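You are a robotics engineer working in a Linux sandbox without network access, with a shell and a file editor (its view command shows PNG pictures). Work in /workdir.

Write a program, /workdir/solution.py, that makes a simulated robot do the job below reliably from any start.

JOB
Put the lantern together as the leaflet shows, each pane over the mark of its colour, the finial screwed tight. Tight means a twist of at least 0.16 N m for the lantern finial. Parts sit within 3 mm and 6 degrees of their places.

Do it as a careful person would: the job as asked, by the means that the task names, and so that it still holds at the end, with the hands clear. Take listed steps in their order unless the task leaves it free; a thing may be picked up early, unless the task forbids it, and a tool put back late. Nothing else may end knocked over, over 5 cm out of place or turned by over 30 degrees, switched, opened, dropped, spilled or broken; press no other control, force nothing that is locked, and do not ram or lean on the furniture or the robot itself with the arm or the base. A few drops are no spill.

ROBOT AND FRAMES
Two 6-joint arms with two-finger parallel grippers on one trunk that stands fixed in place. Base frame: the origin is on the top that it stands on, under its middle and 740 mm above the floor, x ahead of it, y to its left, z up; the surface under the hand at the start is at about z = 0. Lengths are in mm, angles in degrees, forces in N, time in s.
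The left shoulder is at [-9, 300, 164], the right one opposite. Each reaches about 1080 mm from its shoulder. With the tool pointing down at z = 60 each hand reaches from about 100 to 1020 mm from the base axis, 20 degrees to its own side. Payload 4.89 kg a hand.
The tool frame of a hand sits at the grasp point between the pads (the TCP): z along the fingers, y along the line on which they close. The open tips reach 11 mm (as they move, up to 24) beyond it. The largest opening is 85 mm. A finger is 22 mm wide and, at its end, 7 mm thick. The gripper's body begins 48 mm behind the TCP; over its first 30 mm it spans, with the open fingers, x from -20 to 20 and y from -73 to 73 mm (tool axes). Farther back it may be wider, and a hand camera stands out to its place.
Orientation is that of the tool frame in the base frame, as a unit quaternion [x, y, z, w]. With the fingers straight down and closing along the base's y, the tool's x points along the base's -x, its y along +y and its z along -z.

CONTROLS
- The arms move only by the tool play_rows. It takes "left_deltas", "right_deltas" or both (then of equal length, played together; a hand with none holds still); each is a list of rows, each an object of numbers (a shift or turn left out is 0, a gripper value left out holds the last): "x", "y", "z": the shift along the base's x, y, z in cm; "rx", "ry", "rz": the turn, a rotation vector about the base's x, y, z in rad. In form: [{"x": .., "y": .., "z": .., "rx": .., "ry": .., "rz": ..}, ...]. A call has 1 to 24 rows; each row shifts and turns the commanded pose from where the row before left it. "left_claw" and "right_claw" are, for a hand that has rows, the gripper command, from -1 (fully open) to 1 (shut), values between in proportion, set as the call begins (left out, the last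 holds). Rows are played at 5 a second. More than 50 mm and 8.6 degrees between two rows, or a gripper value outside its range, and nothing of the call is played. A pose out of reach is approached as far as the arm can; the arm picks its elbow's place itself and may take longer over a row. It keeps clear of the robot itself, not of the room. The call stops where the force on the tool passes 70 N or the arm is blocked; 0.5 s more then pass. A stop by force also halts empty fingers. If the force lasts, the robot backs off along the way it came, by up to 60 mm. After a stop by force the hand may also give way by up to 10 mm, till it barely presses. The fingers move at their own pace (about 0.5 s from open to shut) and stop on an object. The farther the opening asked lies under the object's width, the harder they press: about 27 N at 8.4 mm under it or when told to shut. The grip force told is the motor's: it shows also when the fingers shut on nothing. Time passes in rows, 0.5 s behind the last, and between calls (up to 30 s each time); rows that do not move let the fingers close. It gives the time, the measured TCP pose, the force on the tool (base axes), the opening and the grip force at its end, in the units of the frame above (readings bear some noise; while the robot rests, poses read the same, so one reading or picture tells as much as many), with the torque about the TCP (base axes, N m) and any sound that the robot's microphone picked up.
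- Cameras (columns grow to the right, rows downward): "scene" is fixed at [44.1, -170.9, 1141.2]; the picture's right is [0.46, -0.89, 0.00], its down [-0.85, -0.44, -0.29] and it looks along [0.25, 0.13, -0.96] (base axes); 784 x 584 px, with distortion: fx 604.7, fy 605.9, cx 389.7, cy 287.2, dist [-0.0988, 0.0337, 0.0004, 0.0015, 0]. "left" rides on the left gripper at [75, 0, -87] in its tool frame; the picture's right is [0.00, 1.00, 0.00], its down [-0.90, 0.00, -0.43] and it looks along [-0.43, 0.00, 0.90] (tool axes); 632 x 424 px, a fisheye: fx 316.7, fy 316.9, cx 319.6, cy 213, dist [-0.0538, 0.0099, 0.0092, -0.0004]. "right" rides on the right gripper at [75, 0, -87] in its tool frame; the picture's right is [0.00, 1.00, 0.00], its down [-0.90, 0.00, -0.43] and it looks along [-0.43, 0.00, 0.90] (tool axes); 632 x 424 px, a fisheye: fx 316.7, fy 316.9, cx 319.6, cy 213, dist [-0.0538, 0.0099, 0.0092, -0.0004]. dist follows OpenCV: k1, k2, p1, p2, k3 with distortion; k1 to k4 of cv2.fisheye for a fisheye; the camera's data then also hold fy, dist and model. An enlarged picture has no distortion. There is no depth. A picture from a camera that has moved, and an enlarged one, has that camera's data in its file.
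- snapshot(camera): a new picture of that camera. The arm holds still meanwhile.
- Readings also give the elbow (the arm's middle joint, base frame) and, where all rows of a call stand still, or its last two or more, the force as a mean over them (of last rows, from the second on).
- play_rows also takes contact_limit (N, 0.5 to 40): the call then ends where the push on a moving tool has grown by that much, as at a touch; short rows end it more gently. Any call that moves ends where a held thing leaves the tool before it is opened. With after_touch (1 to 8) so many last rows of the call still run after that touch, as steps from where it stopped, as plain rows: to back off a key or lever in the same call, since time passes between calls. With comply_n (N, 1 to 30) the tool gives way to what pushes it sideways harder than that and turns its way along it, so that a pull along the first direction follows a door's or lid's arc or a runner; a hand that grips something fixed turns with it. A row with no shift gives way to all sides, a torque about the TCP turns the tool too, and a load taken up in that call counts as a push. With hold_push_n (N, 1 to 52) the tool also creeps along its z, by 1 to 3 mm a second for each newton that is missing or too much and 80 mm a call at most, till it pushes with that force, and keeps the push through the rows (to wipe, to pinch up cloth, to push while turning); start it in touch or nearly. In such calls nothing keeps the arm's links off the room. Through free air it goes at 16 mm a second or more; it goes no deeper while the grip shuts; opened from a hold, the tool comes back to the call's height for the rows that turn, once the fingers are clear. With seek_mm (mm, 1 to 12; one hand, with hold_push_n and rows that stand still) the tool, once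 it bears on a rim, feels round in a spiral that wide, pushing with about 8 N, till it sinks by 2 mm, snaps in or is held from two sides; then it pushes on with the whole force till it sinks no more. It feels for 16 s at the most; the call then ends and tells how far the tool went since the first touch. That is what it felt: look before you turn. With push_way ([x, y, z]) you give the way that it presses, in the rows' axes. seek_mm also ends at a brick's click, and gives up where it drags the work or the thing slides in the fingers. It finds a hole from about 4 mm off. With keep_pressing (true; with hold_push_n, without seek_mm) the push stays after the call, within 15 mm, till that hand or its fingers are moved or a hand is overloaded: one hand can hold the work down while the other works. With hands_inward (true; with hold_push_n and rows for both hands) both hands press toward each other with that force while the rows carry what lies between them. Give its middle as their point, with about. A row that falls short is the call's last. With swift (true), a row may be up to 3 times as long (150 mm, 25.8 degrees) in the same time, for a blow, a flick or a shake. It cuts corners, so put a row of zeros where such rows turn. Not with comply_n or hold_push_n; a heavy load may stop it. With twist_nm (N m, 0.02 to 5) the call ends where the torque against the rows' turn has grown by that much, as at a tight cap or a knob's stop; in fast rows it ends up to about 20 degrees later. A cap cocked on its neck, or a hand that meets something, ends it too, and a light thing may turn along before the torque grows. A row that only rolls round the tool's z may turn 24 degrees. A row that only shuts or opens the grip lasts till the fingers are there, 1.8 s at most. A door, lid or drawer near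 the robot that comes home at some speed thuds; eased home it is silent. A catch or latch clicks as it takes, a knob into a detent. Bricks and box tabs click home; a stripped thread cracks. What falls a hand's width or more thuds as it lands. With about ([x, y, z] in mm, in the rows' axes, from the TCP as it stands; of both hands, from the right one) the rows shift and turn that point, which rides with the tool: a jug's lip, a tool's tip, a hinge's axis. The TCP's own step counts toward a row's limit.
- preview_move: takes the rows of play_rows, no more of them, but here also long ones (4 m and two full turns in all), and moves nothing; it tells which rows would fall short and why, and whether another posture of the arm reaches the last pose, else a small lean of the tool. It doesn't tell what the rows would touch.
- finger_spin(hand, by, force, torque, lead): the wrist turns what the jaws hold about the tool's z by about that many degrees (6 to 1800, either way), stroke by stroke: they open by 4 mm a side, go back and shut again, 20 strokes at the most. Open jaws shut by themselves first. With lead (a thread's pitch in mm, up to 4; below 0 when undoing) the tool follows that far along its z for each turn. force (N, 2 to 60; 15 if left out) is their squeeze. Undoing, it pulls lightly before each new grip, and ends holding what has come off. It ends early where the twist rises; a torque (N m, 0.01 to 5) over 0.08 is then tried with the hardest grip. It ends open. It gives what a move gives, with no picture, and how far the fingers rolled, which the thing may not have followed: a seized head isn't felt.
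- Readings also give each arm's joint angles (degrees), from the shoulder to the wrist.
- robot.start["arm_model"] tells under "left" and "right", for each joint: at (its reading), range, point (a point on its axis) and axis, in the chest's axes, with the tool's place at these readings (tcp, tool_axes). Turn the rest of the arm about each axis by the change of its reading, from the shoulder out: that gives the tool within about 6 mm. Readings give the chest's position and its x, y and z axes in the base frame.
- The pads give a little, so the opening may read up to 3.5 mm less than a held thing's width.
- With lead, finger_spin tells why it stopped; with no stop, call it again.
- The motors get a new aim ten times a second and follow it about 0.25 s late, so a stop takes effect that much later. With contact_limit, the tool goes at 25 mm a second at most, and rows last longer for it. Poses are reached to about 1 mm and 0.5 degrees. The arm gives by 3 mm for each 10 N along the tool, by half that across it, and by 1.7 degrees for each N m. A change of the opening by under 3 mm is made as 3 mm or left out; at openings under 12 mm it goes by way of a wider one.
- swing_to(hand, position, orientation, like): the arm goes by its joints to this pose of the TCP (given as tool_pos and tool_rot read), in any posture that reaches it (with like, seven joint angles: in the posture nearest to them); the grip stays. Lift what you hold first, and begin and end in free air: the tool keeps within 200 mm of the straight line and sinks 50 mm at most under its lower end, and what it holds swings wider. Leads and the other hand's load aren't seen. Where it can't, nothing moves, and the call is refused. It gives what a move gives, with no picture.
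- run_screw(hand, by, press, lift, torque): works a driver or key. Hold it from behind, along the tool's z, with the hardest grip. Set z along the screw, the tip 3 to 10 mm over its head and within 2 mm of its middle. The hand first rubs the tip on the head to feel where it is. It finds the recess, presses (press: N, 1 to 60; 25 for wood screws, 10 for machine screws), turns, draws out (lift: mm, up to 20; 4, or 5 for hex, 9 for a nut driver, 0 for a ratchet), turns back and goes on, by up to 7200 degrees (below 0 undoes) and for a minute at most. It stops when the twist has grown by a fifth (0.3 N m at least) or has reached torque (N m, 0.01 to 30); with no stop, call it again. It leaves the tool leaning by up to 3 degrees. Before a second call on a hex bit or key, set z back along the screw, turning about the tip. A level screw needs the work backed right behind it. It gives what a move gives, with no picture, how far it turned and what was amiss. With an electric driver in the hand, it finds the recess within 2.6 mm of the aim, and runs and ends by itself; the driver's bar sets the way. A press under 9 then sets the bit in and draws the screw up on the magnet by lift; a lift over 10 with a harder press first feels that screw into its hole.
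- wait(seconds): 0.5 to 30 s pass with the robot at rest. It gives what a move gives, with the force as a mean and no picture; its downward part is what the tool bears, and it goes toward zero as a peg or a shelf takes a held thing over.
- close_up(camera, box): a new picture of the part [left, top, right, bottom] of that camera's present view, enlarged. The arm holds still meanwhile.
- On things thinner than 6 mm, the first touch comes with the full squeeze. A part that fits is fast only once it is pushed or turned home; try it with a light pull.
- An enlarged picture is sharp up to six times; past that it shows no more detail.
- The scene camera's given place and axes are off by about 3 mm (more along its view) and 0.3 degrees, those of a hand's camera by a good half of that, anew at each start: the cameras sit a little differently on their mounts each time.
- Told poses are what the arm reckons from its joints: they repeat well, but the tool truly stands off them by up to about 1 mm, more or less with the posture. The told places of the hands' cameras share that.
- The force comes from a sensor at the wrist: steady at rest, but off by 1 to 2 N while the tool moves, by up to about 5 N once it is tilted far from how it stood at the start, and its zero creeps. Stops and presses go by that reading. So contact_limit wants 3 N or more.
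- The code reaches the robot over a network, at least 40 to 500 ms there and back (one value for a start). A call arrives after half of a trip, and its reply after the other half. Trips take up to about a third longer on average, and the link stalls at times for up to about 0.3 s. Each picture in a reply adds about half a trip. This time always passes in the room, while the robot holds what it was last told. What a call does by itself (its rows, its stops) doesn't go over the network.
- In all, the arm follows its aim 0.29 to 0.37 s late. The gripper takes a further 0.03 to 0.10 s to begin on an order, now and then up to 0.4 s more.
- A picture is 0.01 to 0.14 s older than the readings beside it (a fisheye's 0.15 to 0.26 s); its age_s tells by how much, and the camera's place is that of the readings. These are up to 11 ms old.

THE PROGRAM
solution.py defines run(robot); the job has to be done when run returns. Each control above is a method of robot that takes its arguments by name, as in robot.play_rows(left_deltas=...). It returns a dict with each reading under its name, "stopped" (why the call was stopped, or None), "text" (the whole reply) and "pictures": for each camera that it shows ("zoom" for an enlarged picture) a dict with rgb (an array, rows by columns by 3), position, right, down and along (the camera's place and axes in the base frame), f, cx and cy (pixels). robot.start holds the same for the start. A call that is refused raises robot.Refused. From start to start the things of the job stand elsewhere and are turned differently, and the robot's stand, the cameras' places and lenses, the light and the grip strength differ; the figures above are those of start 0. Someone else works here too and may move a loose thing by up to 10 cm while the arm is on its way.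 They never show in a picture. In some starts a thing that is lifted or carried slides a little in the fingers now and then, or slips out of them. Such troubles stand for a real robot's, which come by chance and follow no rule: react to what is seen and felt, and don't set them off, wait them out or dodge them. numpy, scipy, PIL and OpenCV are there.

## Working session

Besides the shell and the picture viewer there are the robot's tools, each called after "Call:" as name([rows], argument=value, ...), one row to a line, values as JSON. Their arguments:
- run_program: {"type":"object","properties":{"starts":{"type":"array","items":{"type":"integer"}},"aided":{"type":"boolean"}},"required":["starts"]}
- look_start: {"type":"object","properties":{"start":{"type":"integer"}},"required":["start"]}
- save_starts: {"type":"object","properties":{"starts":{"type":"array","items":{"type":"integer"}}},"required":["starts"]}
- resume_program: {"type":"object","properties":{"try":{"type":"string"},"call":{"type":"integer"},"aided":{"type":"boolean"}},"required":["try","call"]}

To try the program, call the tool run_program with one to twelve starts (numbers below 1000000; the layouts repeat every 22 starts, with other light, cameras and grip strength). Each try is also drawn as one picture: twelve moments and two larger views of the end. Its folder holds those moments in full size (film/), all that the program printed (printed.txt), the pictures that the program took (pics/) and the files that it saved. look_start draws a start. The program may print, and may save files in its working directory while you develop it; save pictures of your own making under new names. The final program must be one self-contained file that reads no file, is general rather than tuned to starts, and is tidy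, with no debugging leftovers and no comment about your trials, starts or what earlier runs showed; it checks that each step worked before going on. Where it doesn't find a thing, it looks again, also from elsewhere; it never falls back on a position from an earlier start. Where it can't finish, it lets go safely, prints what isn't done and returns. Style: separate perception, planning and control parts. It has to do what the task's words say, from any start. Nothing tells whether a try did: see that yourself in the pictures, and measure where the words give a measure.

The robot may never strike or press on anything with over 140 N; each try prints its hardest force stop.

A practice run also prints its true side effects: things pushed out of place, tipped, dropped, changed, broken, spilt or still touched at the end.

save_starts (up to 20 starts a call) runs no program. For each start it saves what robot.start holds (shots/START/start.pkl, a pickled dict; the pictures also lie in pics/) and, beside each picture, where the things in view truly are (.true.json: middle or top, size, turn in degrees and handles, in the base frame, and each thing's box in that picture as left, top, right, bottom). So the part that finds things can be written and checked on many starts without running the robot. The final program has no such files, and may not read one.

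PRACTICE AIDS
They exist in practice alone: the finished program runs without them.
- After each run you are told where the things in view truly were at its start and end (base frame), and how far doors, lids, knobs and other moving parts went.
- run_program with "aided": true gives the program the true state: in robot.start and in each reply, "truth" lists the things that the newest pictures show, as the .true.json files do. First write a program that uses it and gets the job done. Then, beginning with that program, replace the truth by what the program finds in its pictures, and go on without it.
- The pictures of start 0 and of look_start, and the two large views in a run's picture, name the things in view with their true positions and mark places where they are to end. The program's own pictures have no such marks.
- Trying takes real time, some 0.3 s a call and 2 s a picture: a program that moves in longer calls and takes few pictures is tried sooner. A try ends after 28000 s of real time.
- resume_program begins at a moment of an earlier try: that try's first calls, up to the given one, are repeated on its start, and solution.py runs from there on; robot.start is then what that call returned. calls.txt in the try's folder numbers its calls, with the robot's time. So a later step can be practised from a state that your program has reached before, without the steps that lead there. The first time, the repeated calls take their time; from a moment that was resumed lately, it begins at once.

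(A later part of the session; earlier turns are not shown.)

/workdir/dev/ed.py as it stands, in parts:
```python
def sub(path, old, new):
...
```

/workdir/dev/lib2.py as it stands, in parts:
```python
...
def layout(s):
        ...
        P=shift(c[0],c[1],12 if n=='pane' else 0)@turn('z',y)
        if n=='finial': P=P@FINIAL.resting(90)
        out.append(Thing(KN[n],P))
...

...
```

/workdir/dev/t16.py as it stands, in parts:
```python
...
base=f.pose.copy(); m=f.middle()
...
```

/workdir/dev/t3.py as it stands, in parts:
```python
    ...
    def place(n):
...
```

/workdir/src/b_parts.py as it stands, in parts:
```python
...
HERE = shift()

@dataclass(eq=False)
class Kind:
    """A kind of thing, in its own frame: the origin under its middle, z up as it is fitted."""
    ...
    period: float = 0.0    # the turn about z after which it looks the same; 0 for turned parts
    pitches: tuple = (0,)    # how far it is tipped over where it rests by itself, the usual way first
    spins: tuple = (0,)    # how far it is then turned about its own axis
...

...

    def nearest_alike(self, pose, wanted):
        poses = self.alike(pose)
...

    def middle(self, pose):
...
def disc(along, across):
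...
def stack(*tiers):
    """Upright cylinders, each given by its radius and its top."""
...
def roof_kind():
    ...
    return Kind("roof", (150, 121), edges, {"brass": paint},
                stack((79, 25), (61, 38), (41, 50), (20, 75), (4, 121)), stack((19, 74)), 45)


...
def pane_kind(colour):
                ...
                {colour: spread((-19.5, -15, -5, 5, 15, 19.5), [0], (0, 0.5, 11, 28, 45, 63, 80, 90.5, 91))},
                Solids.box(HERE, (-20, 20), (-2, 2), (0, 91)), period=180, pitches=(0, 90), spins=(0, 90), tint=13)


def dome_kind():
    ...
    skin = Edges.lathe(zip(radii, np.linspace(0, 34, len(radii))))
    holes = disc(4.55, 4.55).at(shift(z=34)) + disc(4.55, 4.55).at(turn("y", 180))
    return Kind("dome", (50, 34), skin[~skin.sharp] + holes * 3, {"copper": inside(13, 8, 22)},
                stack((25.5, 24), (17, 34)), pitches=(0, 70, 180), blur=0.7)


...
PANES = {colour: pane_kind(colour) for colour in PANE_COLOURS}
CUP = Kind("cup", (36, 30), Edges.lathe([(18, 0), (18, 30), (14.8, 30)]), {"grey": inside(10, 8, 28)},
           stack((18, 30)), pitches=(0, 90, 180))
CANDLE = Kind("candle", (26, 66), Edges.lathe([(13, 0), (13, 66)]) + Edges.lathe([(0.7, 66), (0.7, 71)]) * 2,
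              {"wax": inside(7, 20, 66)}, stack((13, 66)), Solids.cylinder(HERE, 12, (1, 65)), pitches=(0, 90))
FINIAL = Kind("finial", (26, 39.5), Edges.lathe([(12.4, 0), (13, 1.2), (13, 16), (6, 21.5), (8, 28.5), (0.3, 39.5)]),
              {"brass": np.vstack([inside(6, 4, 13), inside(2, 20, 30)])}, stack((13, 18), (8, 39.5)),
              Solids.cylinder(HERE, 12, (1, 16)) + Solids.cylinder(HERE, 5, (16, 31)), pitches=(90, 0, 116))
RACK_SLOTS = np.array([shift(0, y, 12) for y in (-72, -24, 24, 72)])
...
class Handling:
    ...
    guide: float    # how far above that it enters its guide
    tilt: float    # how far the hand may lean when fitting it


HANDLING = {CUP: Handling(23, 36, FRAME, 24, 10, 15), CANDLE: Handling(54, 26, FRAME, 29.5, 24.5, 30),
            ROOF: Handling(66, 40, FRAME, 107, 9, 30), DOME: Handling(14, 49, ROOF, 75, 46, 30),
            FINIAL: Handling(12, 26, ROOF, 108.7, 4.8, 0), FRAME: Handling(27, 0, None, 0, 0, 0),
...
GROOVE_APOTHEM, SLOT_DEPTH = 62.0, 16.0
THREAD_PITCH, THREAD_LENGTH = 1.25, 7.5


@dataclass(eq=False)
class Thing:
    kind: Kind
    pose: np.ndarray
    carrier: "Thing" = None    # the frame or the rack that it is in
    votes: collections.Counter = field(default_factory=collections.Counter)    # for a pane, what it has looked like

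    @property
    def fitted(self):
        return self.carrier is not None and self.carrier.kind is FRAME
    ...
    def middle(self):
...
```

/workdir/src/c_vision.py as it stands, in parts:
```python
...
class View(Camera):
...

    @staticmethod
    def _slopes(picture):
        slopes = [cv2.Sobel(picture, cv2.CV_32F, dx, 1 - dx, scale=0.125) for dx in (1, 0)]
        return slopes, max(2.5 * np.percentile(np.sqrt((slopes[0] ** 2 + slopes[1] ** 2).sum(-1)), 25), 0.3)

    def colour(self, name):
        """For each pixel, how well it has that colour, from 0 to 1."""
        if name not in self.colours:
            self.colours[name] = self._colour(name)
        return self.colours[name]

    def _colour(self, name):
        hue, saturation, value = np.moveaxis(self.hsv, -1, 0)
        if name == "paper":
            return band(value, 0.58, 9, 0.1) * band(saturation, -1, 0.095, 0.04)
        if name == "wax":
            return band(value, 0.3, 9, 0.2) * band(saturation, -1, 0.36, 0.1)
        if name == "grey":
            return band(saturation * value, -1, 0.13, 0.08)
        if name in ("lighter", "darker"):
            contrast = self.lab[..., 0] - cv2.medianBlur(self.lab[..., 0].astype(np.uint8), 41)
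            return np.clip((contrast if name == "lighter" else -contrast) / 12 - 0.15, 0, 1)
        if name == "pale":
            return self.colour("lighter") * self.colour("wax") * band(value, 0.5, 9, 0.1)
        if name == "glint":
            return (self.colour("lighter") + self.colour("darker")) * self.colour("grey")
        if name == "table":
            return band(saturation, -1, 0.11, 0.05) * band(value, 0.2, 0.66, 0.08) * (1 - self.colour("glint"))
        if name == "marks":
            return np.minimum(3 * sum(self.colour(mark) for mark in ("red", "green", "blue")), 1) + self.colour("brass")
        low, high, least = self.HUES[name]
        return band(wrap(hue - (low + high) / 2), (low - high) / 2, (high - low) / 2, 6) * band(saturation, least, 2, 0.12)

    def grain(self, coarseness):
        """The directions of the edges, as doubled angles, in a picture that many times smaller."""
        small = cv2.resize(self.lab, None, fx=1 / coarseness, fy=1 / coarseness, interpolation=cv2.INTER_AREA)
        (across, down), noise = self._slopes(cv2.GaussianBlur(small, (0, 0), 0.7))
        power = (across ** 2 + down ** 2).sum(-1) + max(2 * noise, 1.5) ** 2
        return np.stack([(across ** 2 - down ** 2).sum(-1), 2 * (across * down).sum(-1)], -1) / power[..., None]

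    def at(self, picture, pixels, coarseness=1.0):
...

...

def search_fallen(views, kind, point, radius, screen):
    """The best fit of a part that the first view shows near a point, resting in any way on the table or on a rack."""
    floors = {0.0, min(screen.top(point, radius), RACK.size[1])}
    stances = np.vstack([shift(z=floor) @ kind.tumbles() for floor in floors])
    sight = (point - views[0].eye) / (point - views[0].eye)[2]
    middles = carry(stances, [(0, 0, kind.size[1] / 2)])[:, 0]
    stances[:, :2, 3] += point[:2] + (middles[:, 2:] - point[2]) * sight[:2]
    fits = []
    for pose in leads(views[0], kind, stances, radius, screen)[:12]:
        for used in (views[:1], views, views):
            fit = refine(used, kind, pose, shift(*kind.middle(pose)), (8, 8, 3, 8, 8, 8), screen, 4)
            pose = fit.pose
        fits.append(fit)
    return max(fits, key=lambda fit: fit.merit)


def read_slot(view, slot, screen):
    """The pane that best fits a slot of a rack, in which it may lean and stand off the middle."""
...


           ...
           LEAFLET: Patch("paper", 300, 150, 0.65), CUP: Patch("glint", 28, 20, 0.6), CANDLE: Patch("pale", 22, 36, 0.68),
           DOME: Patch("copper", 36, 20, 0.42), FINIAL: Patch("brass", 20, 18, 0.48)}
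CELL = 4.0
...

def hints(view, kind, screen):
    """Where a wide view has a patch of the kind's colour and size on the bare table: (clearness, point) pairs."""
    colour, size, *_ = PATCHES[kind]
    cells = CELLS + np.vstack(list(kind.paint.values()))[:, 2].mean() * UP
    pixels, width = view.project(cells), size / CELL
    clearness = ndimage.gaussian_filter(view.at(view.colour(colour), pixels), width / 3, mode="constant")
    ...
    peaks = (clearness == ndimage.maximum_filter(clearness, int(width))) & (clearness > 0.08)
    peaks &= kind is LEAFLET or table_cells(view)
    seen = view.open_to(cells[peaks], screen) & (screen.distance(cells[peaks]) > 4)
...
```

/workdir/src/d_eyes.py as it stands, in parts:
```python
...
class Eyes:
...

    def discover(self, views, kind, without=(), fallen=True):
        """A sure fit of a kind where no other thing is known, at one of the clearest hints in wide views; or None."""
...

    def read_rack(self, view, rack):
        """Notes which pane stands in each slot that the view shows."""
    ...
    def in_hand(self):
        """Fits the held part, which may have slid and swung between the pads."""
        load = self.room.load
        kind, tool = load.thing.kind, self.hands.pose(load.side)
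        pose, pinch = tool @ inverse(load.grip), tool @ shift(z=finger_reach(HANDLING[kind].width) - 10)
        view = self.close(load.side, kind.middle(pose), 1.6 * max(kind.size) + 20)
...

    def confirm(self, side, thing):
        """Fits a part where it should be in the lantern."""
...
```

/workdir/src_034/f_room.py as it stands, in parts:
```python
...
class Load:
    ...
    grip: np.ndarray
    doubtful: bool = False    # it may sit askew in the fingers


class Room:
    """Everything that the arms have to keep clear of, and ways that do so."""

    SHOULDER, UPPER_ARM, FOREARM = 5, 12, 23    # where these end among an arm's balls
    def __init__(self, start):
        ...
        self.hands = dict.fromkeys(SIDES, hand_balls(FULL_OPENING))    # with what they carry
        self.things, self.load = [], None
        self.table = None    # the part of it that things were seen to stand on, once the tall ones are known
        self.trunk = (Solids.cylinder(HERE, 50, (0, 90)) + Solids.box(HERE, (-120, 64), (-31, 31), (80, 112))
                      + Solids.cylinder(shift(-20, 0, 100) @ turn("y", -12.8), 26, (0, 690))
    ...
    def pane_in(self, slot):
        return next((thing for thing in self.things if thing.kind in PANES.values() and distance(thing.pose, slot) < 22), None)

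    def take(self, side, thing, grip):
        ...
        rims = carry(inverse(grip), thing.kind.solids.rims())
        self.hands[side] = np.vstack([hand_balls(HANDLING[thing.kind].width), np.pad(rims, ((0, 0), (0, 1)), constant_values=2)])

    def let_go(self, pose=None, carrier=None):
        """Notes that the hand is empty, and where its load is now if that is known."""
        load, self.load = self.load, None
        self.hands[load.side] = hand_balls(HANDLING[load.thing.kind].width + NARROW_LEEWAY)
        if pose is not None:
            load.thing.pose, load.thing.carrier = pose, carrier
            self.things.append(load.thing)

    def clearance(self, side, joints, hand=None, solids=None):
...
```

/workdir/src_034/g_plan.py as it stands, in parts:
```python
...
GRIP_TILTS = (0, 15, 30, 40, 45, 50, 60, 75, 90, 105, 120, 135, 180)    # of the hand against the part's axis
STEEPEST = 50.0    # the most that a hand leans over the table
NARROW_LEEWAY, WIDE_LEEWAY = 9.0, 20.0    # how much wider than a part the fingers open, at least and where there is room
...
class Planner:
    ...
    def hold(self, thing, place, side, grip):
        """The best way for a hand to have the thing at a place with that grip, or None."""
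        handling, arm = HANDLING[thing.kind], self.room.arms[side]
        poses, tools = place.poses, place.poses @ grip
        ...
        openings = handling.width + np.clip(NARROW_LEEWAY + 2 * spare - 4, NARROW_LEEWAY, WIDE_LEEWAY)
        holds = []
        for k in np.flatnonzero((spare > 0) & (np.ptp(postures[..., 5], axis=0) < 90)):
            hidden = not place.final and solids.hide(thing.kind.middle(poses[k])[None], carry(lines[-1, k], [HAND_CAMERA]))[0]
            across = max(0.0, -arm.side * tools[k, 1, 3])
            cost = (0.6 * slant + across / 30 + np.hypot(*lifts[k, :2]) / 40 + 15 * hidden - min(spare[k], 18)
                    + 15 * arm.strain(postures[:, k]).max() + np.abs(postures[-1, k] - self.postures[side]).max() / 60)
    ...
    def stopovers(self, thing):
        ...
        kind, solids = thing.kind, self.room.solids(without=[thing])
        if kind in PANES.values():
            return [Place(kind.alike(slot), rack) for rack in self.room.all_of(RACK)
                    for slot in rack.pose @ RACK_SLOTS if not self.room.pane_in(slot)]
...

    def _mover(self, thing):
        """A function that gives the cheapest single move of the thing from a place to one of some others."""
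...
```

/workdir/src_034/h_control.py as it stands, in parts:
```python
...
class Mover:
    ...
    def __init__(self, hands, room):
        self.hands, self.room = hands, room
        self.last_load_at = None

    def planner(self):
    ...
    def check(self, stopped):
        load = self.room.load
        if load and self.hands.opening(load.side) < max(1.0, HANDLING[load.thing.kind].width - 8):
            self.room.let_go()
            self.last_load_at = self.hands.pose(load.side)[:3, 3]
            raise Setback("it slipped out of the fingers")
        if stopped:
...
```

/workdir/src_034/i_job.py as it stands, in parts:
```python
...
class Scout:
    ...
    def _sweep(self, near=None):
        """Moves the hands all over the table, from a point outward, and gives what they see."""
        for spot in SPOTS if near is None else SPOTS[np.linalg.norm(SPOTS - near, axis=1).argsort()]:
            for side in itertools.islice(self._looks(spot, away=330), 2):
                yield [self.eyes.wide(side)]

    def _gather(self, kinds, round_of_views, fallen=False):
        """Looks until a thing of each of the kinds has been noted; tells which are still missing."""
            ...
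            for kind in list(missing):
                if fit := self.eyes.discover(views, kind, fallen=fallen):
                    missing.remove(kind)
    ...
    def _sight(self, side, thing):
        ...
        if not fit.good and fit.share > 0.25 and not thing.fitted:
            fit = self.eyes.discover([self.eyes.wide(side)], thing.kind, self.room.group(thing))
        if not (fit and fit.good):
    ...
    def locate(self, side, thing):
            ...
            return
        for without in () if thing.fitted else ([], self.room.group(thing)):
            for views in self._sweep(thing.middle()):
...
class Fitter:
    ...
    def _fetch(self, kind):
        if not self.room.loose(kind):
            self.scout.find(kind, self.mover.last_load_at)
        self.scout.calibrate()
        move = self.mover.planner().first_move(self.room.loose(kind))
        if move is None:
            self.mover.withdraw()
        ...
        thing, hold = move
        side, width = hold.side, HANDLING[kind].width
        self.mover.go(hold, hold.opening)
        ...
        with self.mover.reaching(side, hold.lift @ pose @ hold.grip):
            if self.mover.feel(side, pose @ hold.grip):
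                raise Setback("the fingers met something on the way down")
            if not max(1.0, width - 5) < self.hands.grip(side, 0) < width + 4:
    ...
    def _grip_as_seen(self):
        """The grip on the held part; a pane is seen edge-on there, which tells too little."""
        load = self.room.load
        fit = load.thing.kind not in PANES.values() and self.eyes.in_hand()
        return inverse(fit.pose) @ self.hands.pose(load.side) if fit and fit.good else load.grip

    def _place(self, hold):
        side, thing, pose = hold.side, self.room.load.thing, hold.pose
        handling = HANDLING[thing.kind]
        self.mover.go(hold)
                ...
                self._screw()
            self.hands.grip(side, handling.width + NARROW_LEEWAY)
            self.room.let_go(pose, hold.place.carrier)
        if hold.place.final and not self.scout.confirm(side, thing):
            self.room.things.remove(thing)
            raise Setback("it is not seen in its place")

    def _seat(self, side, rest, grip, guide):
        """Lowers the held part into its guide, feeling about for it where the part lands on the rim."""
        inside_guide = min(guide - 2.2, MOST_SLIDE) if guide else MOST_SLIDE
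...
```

View /workdir/pics/m.png

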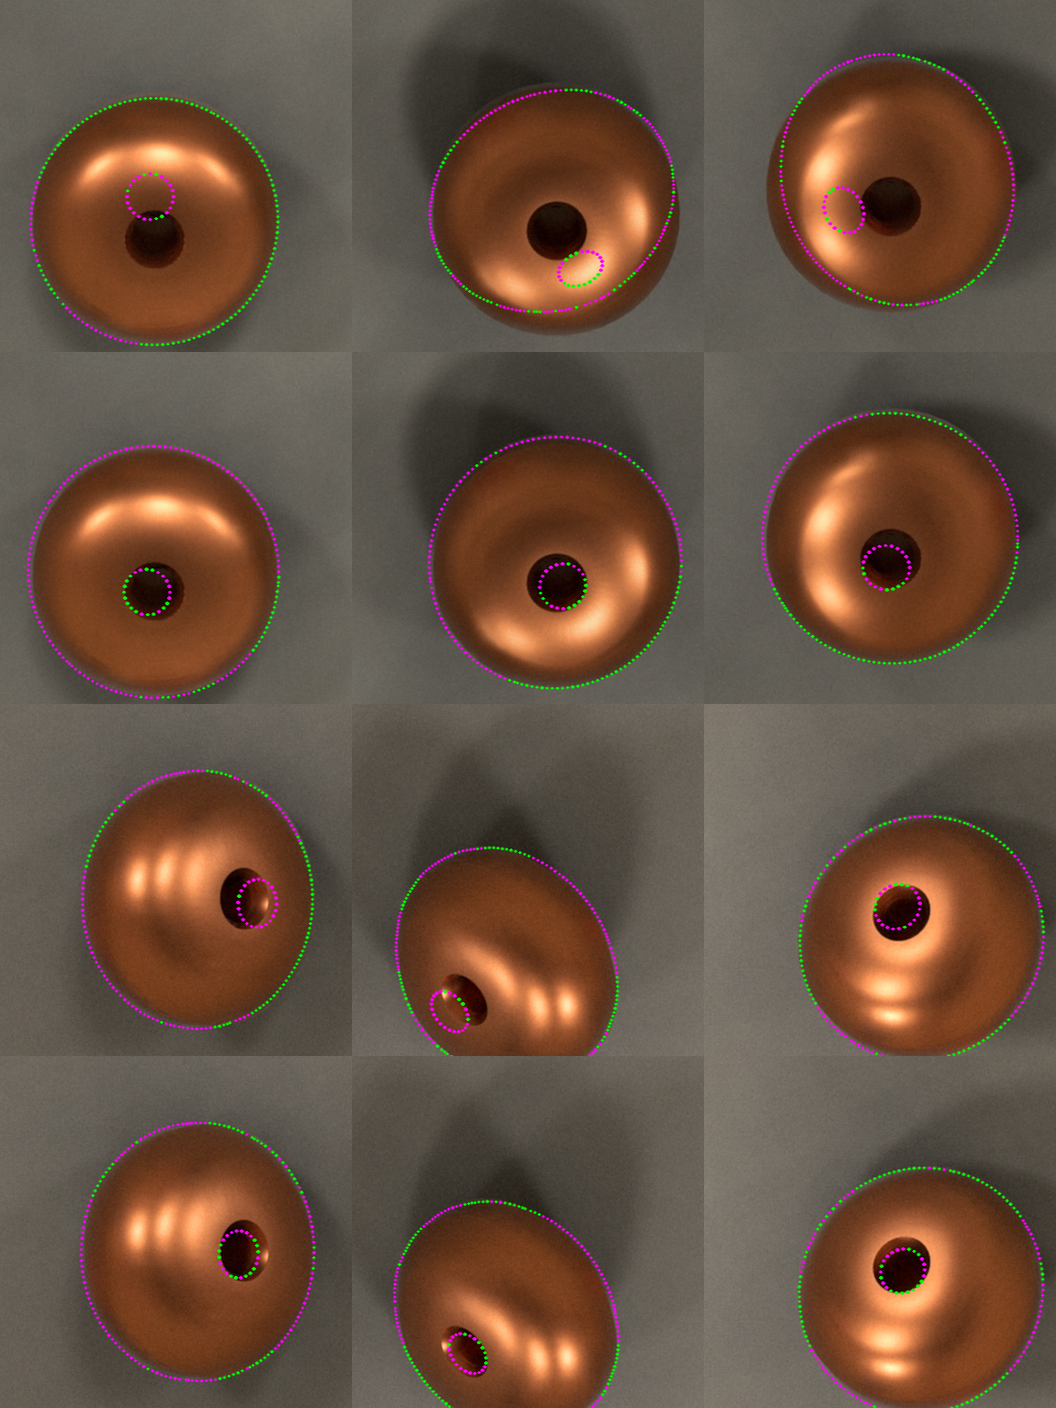

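```bash
cd /workdir && python3 - <<'EOF'
exec(open('/workdir/dev/ed.py').read())
# ---- parts
s=open('src/b_parts.py').read()
a=s.index('    pitches: tuple = (0,)'); b=s.index('    def nearest_alike')
s=s[:a]+'''    rests: tuple = ((0, 0),)    # its pitch and its spin where it rests by itself, the usual way first
    tumbles: tuple = tuple((pitch, 0) for pitch in range(0, 181, 18))    # the same after a fall, when it may lean on things
    blur: float = 0.35    # how far off its edges may show
    tint: float = np.inf    # how far below its top it shows its colour from above

    def resting(self, pitch, spin):
        """Its pose on the table with its middle over the origin, spun about its axis and tipped over."""
        tipped = turn("y", pitch) @ turn("z", spin) @ shift(z=-self.size[1] / 2)
        return shift(z=-carry(tipped, self.edges.points)[:, 2].min() if pitch else self.size[1] / 2) @ tipped

    def stances(self, poses):
        """The poses with their middles over the origin, each turned all round in steps small enough for a search."""
        step = min(10.0, 700 / max(self.size)) if self.period != 360 else 5.0
        return np.array([turn("z", yaw) @ shift(*-self.middle(pose)[:2]) @ pose for pose in poses
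                         for yaw in np.arange(0, 360 if 5 < lean(pose) < 175 else self.period or 1, step)])

    def alike(self, pose):
        """The poses in which it rests and looks just as it does in this one."""
        if not self.period and 8 < lean(pose) < 172:
            return (shift(*pose[:3, 3]) @ turn("z", heading(pose, 2)) @ turn("y", lean(pose)))[None]
        ends = [HERE, shift(z=self.size[1]) @ turn("y", 180)] if self in PANES.values() else [HERE]
        return np.array([pose @ end @ turn("z", yaw) for end in ends for yaw in np.arange(0, 360, self.period or 15)])

'''+s[b:]
open('src/b_parts.py','w').write(s)
sub('src/b_parts.py','period=180, pitches=(0, 90), spins=(0, 90), tint=13)','''period=180, rests=((0, 0), (90, 0), (90, 90)),
                tumbles=((0, 0), *itertools.product((45, 70, 90), (0, 45, 70, 90, 110, 135))), tint=13)''')
sub('src/b_parts.py','pitches=(0, 70, 180), blur=0.7','rests=((0, 0), (70, 0), (180, 0)), blur=0.7')
sub('src/b_parts.py','pitches=(90, 0, 116))','rests=((90, 0), (0, 0), (116, 0)))')
sub('src/b_parts.py','pitches=(0, 90, 180))','rests=((0, 0), (90, 0), (180, 0)))')
sub('src/b_parts.py','pitches=(0, 90))','rests=((0, 0), (90, 0)))')
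sub('src/b_parts.py','disc(4.55, 4.55).at(turn("y", 180))','disc(5.8, 5.8).at(turn("y", 180))')
sub('src/b_parts.py','stack((19, 74)), 45)','''stack((19, 74)), 45,
                tumbles=((0, 0), *itertools.product((12, 24), (0, 15, 30))))''')
sub('src/b_parts.py','''    tilt: float    # how far the hand may lean when fitting it
''','''    tilt: float    # how far the hand may lean when fitting it
    slant: float = 50.0    # how far it may lean elsewhere
''')
sub('src/b_parts.py','Handling(14, 49, ROOF, 75, 46, 30)','Handling(14, 49, ROOF, 75, 46, 30, 60)')
sub('src/b_parts.py','''THREAD_PITCH, THREAD_LENGTH = 1.25, 7.5
''','''THREAD_PITCH, THREAD_LENGTH = 1.25, 7.5


def by_edges(kind, grip):
    """Whether a grip, the tool's pose in the part's frame, has a pane by its long edges."""
    return kind in PANES.values() and abs(grip[0, 1]) > 0.7


def span(kind, grip):
    """How wide a part is between the pads."""
    return kind.size[0] if by_edges(kind, grip) else HANDLING[kind].width
''')

# ---- vision
s=open('src/c_vision.py').read()
a=s.index('def search_fallen('); b=s.index('def read_slot')
s=s[:a]+'''def search_fallen(views, kind, point, radius, screen):
    """The best fit of a part that the first view shows near a point, resting in any way on the table or on a rack."""
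    sight = (point - views[0].eye) / (point - views[0].eye)[2]
    fits = []
    for floor, tumble in itertools.product({0.0, min(screen.top(point, radius), RACK.size[1])}, kind.tumbles):
        resting = shift(z=floor) @ kind.resting(*tumble)
        x, y, _ = point + (kind.middle(resting) - point)[2] * sight
        for pose in leads(views[0], kind, shift(x, y) @ kind.stances([resting]), radius, screen)[:2]:
            for used in (views[:1], views, views):
                fit = refine(used, kind, pose, shift(*kind.middle(pose)), (8, 8, 2, 8, 8, 8), screen, 4)
                pose = fit.pose
            fits.append(fit)
    return max(fits, key=lambda fit: fit.merit)


'''+s[b:]
open('src/c_vision.py','w').write(s)
sub('src/c_vision.py','''FINIAL: Patch("brass", 20, 18, 0.48)}''','''FINIAL: Patch("brass", 20, 18, 0.48),
           **{pane: Patch(colour, 30, 36, 0.6) for colour, pane in PANES.items()}}''')
sub('src/c_vision.py','''def hints(view, kind, screen):
    """Where a wide view has a patch of the kind's colour and size on the bare table: (clearness, point) pairs."""
    colour, size, *_ = PATCHES[kind]
    cells = CELLS + np.vstack(list(kind.paint.values()))[:, 2].mean() * UP
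''','''def hints(view, kind, screen, fallen):
    """Where a wide view has a patch of the kind's colour and size on the bare table: (clearness, point) pairs."""
    colour, size, *_ = PATCHES[kind]
    cells = CELLS + (RACK.size[1] + 6 if fallen else np.vstack(list(kind.paint.values()))[:, 2].mean()) * UP
''')
sub('src/c_vision.py','peaks &= kind is LEAFLET or table_cells(view)','peaks &= fallen or kind is LEAFLET or table_cells(view)')

# ---- eyes
s=open('src/d_eyes.py').read()
a=s.index('    def discover('); b=s.index('    def read_rack')
s=s[:a]+'''    @staticmethod
    def _clearest(views, kind, screen, fallen=False):
        found = [(clearness, view, point) for view in views for clearness, point in hints(view, kind, screen, fallen)]
        return [(view, point) for _, view, point in sorted(found, key=lambda hint: -hint[0])[:3]]

    def discover(self, views, kind, pose, without=()):
        """A sure fit of a kind that rests as in the pose where no other thing is known, from wide views; or None."""
        screen, patch = self.screen(without), PATCHES[kind]
        for view, point in self._clearest(views, kind, screen):
            if kind is not LEAFLET:
                view = self.close(view.side, point, max(kind.size) + 2 * patch.radius)
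            fit = search(view, kind, shift(*point[:2]) @ kind.stances([pose]), patch.radius, screen)
            if fit.support > patch.support and min(fit.paint, fit.share) > 0.5 and screen.distance(kind.middle(fit.pose)) > 5:
                return fit
        return None

    def glimpse(self, views, kind):
        """Where a fallen part seems to be, from wide views; or None."""
        screen, radius = self.screen(), PATCHES[kind].radius
        for view, point in self._clearest(views, kind, screen, fallen=True):
            fit = search_fallen([self.close(view.side, point, max(kind.size) + 2 * radius)], kind, point, radius, screen)
            if fit.good and screen.distance(kind.middle(fit.pose)) > 0:
                return kind.middle(fit.pose)
        return None

    def study(self, views, kind, point):
        """A sure fit of a fallen part near a point, from close views from several sides; or None."""
        fits = [search_fallen(views[k:] + views[:k], kind, point, 16, self.screen()) for k in range(len(views))]
        return max((fit for fit in fits if fit.good), key=lambda fit: fit.merit, default=None)

    def measure(self, side, thing, radius=12.0):
        """Fits a known thing anew, whichever way it has turned."""
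        kind, (x, y, _), screen = thing.kind, thing.middle(), self.screen([thing])
        view = self.close(side, thing.middle(), 1.2 * max(kind.size) + 2 * radius)
        fit = refine([view], kind, thing.pose, shift(*thing.middle()), (3, 3, 0.3, 0, 0, 3), screen)
        if fit.support > 0.85:
            return replace(fit, paint=1.0)    # the edges alone tell that it has stayed, whatever glare hides its colours
        toppled = [kind.resting(*rest) for rest in kind.rests if abs(rest[0] - lean(thing.pose)) > 10 and not thing.fitted]
        return search(view, kind, shift(x, y) @ kind.stances([thing.pose, *toppled]), radius, screen)

'''+s[b:]
open('src/d_eyes.py','w').write(s)
sub('src/d_eyes.py','finger_reach(HANDLING[kind].width) - 10','finger_reach(load.width) - 10')

# ---- room
sub('src/f_room.py','''    doubtful: bool = False    # it may sit askew in the fingers
''','''    doubtful: bool = False    # it may sit askew in the fingers

    @property
    def width(self):
        return span(self.thing.kind, self.grip)
''')
sub('src/f_room.py','''        self.things, self.load = [], None
''','''        self.things, self.load = [], None
        self.lost_at = None    # where a part was last known to be
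''')
sub('src/f_room.py','''        return next((thing for thing in self.things if thing.kind in PANES.values() and distance(thing.pose, slot) < 22), None)
''','''        panes = (thing for thing in self.things if thing.kind in PANES.values() and thing.carrier)
        return next((pane for pane in panes if distance(pane.pose, slot) < 22), None)
''')
sub('src/f_room.py','hand_balls(HANDLING[thing.kind].width), np.pad','hand_balls(self.load.width), np.pad')
sub('src/f_room.py','''    def let_go(self, pose=None, carrier=None):
        """Notes that the hand is empty, and where its load is now if that is known."""
        load, self.load = self.load, None
        self.hands[load.side] = hand_balls(HANDLING[load.thing.kind].width + NARROW_LEEWAY)
        if pose is not None:
            load.thing.pose, load.thing.carrier = pose, carrier
            self.things.append(load.thing)
''','''    def let_go(self, pose, carrier=None):
        """Notes that the hand is empty, and where it has left its load."""
        load, self.load = self.load, None
        self.hands[load.side] = hand_balls(load.width + NARROW_LEEWAY)
        load.thing.pose, load.thing.carrier = pose, carrier
        self.things.append(load.thing)

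    def lose(self, thing):
        self.things.remove(thing)
        self.lost_at = thing.middle() * (1, 1, 0)
''')

# ---- plan
s=open('src/g_plan.py').read()
a=s.index('STEEPEST = '); b=s.index('@dataclass(eq=False)\nclass Place')
s=s[:a]+'''EDGE_TILTS = (40, 50, 70, 90)
NARROW_LEEWAY, WIDE_LEEWAY = 9.0, 20.0    # how much wider than a part the fingers open, at least and where there is room
HALF_FINGER = 11.0


def grips(kind):
    """The ways to hold a part, as poses of the tool in the part's frame."""
    handling = HANDLING[kind]
    for tilt, flip in itertools.product(GRIP_TILTS, (0, 180)):
        pinch = (kind.size[1] - handling.pinch if tilt > 120 and kind is CUP else handling.pinch) * UP
        slants = {pitch: np.radians(pitch - tilt) for pitch, _ in kind.rests if abs(pitch - tilt) <= handling.slant}
        depths = [(carry(kind.resting(pitch, 0), [pinch])[0, 2] - 2 - HALF_FINGER * abs(np.sin(slant))) / np.cos(slant)
                  for pitch, slant in slants.items()]
        if depths:
            yield (shift(*pinch) @ turn("y", -tilt) @ FINGERS_DOWN @ turn("z", flip)
                   @ shift(z=min(*depths, 10.0) - finger_reach(handling.width)))
    for tilt, flip in itertools.product(EDGE_TILTS, (0, 180)) if kind in PANES.values() else ():
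        corner = turn("z", -90) @ shift(3.5, 0, 75)    # of the finger tips: a little beyond the pane's far face
        yield (corner @ turn("y", -tilt) @ shift(-HALF_FINGER) @ FINGERS_DOWN @ turn("z", flip)
               @ shift(z=-finger_reach(kind.size[0])))


'''+s[b:]
a=s.index('        handling, arm = HANDLING[thing.kind], self.room.arms[side]'); b=s.index('        holds = []\n')
s=s[:a]+'''        kind, handling, arm = thing.kind, HANDLING[thing.kind], self.room.arms[side]
        poses = place.poses[180 - lean(place.poses @ grip) < (handling.tilt if place.final else handling.slant) + 4]
        if not len(poses):
            return None
        tools, width = poses @ grip, span(kind, grip)
        solids, body = self.room.solids(without=[thing]), kind.solids.at(poses[0])
        around = self.room.solids(without=[thing, *self.room.all_of(LEAFLET)])
        top = (around if place.final else around + body).top(kind.middle(poses[0]), 110)
        lifts = np.tile(max(70.0, top + 22 - body.rims()[:, 2].min()) * UP, (len(poses), 1))
        if lean(tools).min() < 175 and not place.final and not by_edges(kind, grip):
            lifts = np.vstack([lifts, tools[:, :3, 2] * lifts[:, 2:] / tools[:, 2:3, 2]])
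            poses, tools = np.vstack([poses, poses]), np.vstack([tools, tools])
        lines = twist(np.pad(np.linspace(0 * lifts, lifts, 4).reshape(-1, 3), ((0, 0), (0, 3)))).reshape(4, -1, 4, 4) @ tools
        postures, hand = arm.joints(lines), hand_balls(width + NARROW_LEEWAY)
        hand[:, 2] -= 4 * by_edges(kind, grip)    # there the tips may touch what the pane lies on
        spare = self._reachable(side, postures, hand, solids).min(0)
        openings = width + np.clip(NARROW_LEEWAY + 2 * spare - 4, NARROW_LEEWAY, WIDE_LEEWAY)
'''+s[b:]
s=s.replace("solids.hide(thing.kind.middle(poses[k])[None]","solids.hide(kind.middle(poses[k])[None]")
s=s.replace("cost = (0.6 * slant + across","cost = (0.6 * (180 - lean(tools[k])) + across")
a=s.index('        if kind in PANES.values():\n            return [Place(kind.alike(slot)'); b=s.index('    def _mover')
s=s[:a]+'''        racks = self.room.all_of(RACK) if kind in PANES.values() else []
        places = [Place(kind.alike(slot), rack) for rack in racks for slot in rack.pose @ RACK_SLOTS if not self.room.pane_in(slot)]
        stances = [HERE][len(racks):] + [turn("z", yaw) @ kind.resting(pitch, spin) for pitch, spin in kind.rests
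                                         for yaw in range(0, int(kind.period) or 360, 30) if 0 < pitch <= 90]
        points = spread(np.arange(150, 700, 20), np.arange(-700, 700, 20), [15])
        points = points[(self.room.table.find_simplex(points[:, :2]) >= 0)]
        elbow_room = np.minimum((solids + self.room.trunk).distance(points) - max(kind.size) / 2, 100)
        from_bases = np.array([np.linalg.norm(points[:, :2] - arm.base[:2], axis=1) for arm in self.room.arms.values()])
        costs = (100 - elbow_room) / 4 + np.abs(from_bases - 480).min(0) / 20 + np.linalg.norm(points - thing.middle(), axis=1) / 60
        costs[elbow_room < 25] = np.inf
        for _ in range(8):
            best = costs.argmin()
            if np.isfinite(costs[best]):
                places += [Place(kind.alike(shift(*points[best, :2]) @ stance), cost=costs[best]) for stance in stances]
                costs[np.linalg.norm(points - points[best], axis=1) < 90] = np.inf
        return places

'''+s[b:]
open('src/g_plan.py','w').write(s)

# ---- control
sub('src/h_control.py','''        self.hands, self.room = hands, room
        self.last_load_at = None
''','''        self.hands, self.room = hands, room
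''')
sub('src/h_control.py','''max(1.0, HANDLING[load.thing.kind].width - 8):
            self.room.let_go()
            self.last_load_at = self.hands.pose(load.side)[:3, 3]
''','''max(1.0, load.width - 8):
            self.room.let_go(self.hands.pose(load.side) @ inverse(load.grip))
            self.room.lose(load.thing)
''')

# ---- job
sub('src/i_job.py','''        for spot in SPOTS if near is None else SPOTS[np.linalg.norm(SPOTS - near, axis=1).argsort()]:
''','''        for spot in SPOTS if near is None else sorted([near, *SPOTS], key=lambda spot: np.linalg.norm(spot - near)):
''')
sub('src/i_job.py','def _gather(self, kinds, round_of_views, fallen=False):','def _gather(self, kinds, round_of_views):')
sub('src/i_job.py','self.eyes.discover(views, kind, fallen=fallen)','self.eyes.discover(views, kind, kind.resting(*kind.rests[0]))')
sub('src/i_job.py','self.eyes.discover([self.eyes.wide(side)], thing.kind, self.room.group(thing))','self.eyes.discover([self.eyes.wide(side)], thing.kind, thing.pose, self.room.group(thing))')
s=open('src/i_job.py').read()
a=s.index('        for without in () if thing.fitted else'); b=s.index('    def confirm')
s=s[:a]+'''        if thing.kind in STEPS and not thing.fitted:
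            self.room.lose(thing)
            raise Setback("it is not where it was")
        for without in () if thing.fitted else ([], self.room.group(thing)):
            for views in self._sweep(thing.middle()):
                if fit := self.eyes.discover(views, thing.kind, thing.pose, without):
                    self.room.relocate(thing, thing.kind.nearest_alike(fit.pose, thing.pose))
                    raise Setback(f"the {thing.kind.name} is not where it was")
        raise Stuck(f"the {thing.kind.name} is not to be found")

    def find(self, kind):
        """Searches until all parts of a kind are known: panes in the racks first, then wherever one may have fallen."""
        def missing():
            return len(self.room.all_of(kind)) < STEPS.count(kind)

        near = self.room.lost_at
        racks = sorted(self.room.all_of(RACK), key=lambda rack: near is not None and np.linalg.norm(rack.middle() - near))
        for rack in racks if kind in PANES.values() else ():
            if missing():
                self.inspect(rack, 3)
        sweep = self._sweep(near)
        while missing():
            if (views := next(sweep, None)) is None:
                raise Stuck(f"a {kind.name} is not to be found")
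            if (point := self.eyes.glimpse(views, kind)) is not None:
                views = [self.eyes.close(side, point, max(kind.size) + 50) for side in itertools.islice(self._looks(point), 3)]
                if fit := self.eyes.study(views, kind, point):
                    self.room.things.append(Thing(kind, fit.pose))

'''+s[b:]
open('src/i_job.py','w').write(s)
sub('src/i_job.py','''        if not self.room.loose(kind):
            self.scout.find(kind, self.mover.last_load_at)
        self.scout.calibrate()
''','''        self.scout.calibrate()
        self.scout.find(kind)
''')
sub('src/i_job.py','side, width = hold.side, HANDLING[kind].width','side, width = hold.side, span(kind, hold.grip)')
sub('src/i_job.py','''            if self.mover.feel(side, pose @ hold.grip):
''','''            if self.mover.feel(side, pose @ hold.grip) and distance(self.hands.pose(side), pose @ hold.grip) > 3:
''')
sub('src/i_job.py','''        """The grip on the held part; a pane is seen edge-on there, which tells too little."""
        load = self.room.load
        fit = load.thing.kind not in PANES.values() and self.eyes.in_hand()
''','''        """The grip on the held part; a pane that is held by its faces is seen edge-on, which tells too little."""
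        load = self.room.load
        fit = load.width > 10 and self.eyes.in_hand()
''')
sub('src/i_job.py','''        side, thing, pose = hold.side, self.room.load.thing, hold.pose
''','''        load = self.room.load
        side, thing, pose = load.side, load.thing, hold.pose
''')
sub('src/i_job.py','self.hands.grip(side, handling.width + NARROW_LEEWAY)','self.hands.grip(side, load.width + NARROW_LEEWAY)')
sub('src/i_job.py','''        if hold.place.final and not self.scout.confirm(side, thing):
            self.room.things.remove(thing)
            raise Setback("it is not seen in its place")
''','''        if hold.place.final and not self.scout.confirm(side, thing):
            self.room.lose(thing)
            raise Setback("it is not seen in its place")
        if not hold.place.final and (load.doubtful or thing.kind is DOME and lean(pose) > 5):
            self.room.lose(thing)    # it may have toppled
''')
EOF
grep -n "STEEPEST\|pitches\|last_load_at\|\.width" src/*.py; ./build.sh dev/log.py; sed -i 's/FINIAL.resting(90)/FINIAL.resting(90,0)/' dev/lib2.py; cat dev/t16.py
```

```text
src/b_parts.py:161:    return kind.size[0] if by_edges(kind, grip) else HANDLING[kind].width
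src/d_eyes.py:99:        pose, pinch = tool @ inverse(load.grip), tool @ shift(z=finger_reach(load.width) - 10)
src/f_room.py:84:        self.hands[side] = np.vstack([hand_balls(self.load.width), np.pad(rims, ((0, 0), (0, 1)), constant_values=2)])
src/f_room.py:89:        self.hands[load.side] = hand_balls(load.width + NARROW_LEEWAY)
src/g_plan.py:21:                   @ shift(z=min(*depths, 10.0) - finger_reach(handling.width)))
src/h_control.py:85:        if load and self.hands.opening(load.side) < max(1.0, load.width - 8):
src/i_job.py:244:        fit = load.width > 10 and self.eyes.in_hand()
src/i_job.py:267:            self.hands.grip(side, load.width + NARROW_LEEWAY)
exec(open('/workdir/dev/lib2.py').read())
R=room_at('032_start183'); f=R.all_of(FINIAL)[0]
P=Planner(R,{s:R.arms[s].posture(-20,380,380) for s in SIDES})
base=f.pose.copy(); m=f.middle()
for dy in (0,)+tuple(range(15,360,15)):
    f.pose=shift(*m)@turn('z',dy)@shift(*-m)@base; t0=time.time()
    mv=P.first_move([f]); print(dy,f'axis{heading(f.pose,2):.0f}',mv and (mv[1].side,round(180-lean(mv[1].grip)),round(180-lean(mv[1].pose@mv[1].grip)),round(mv[1].opening),np.round(mv[1].lift[:3,3]),round(mv[1].cost)),f'{time.time()-t0:.0f}s',flush=True)
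```

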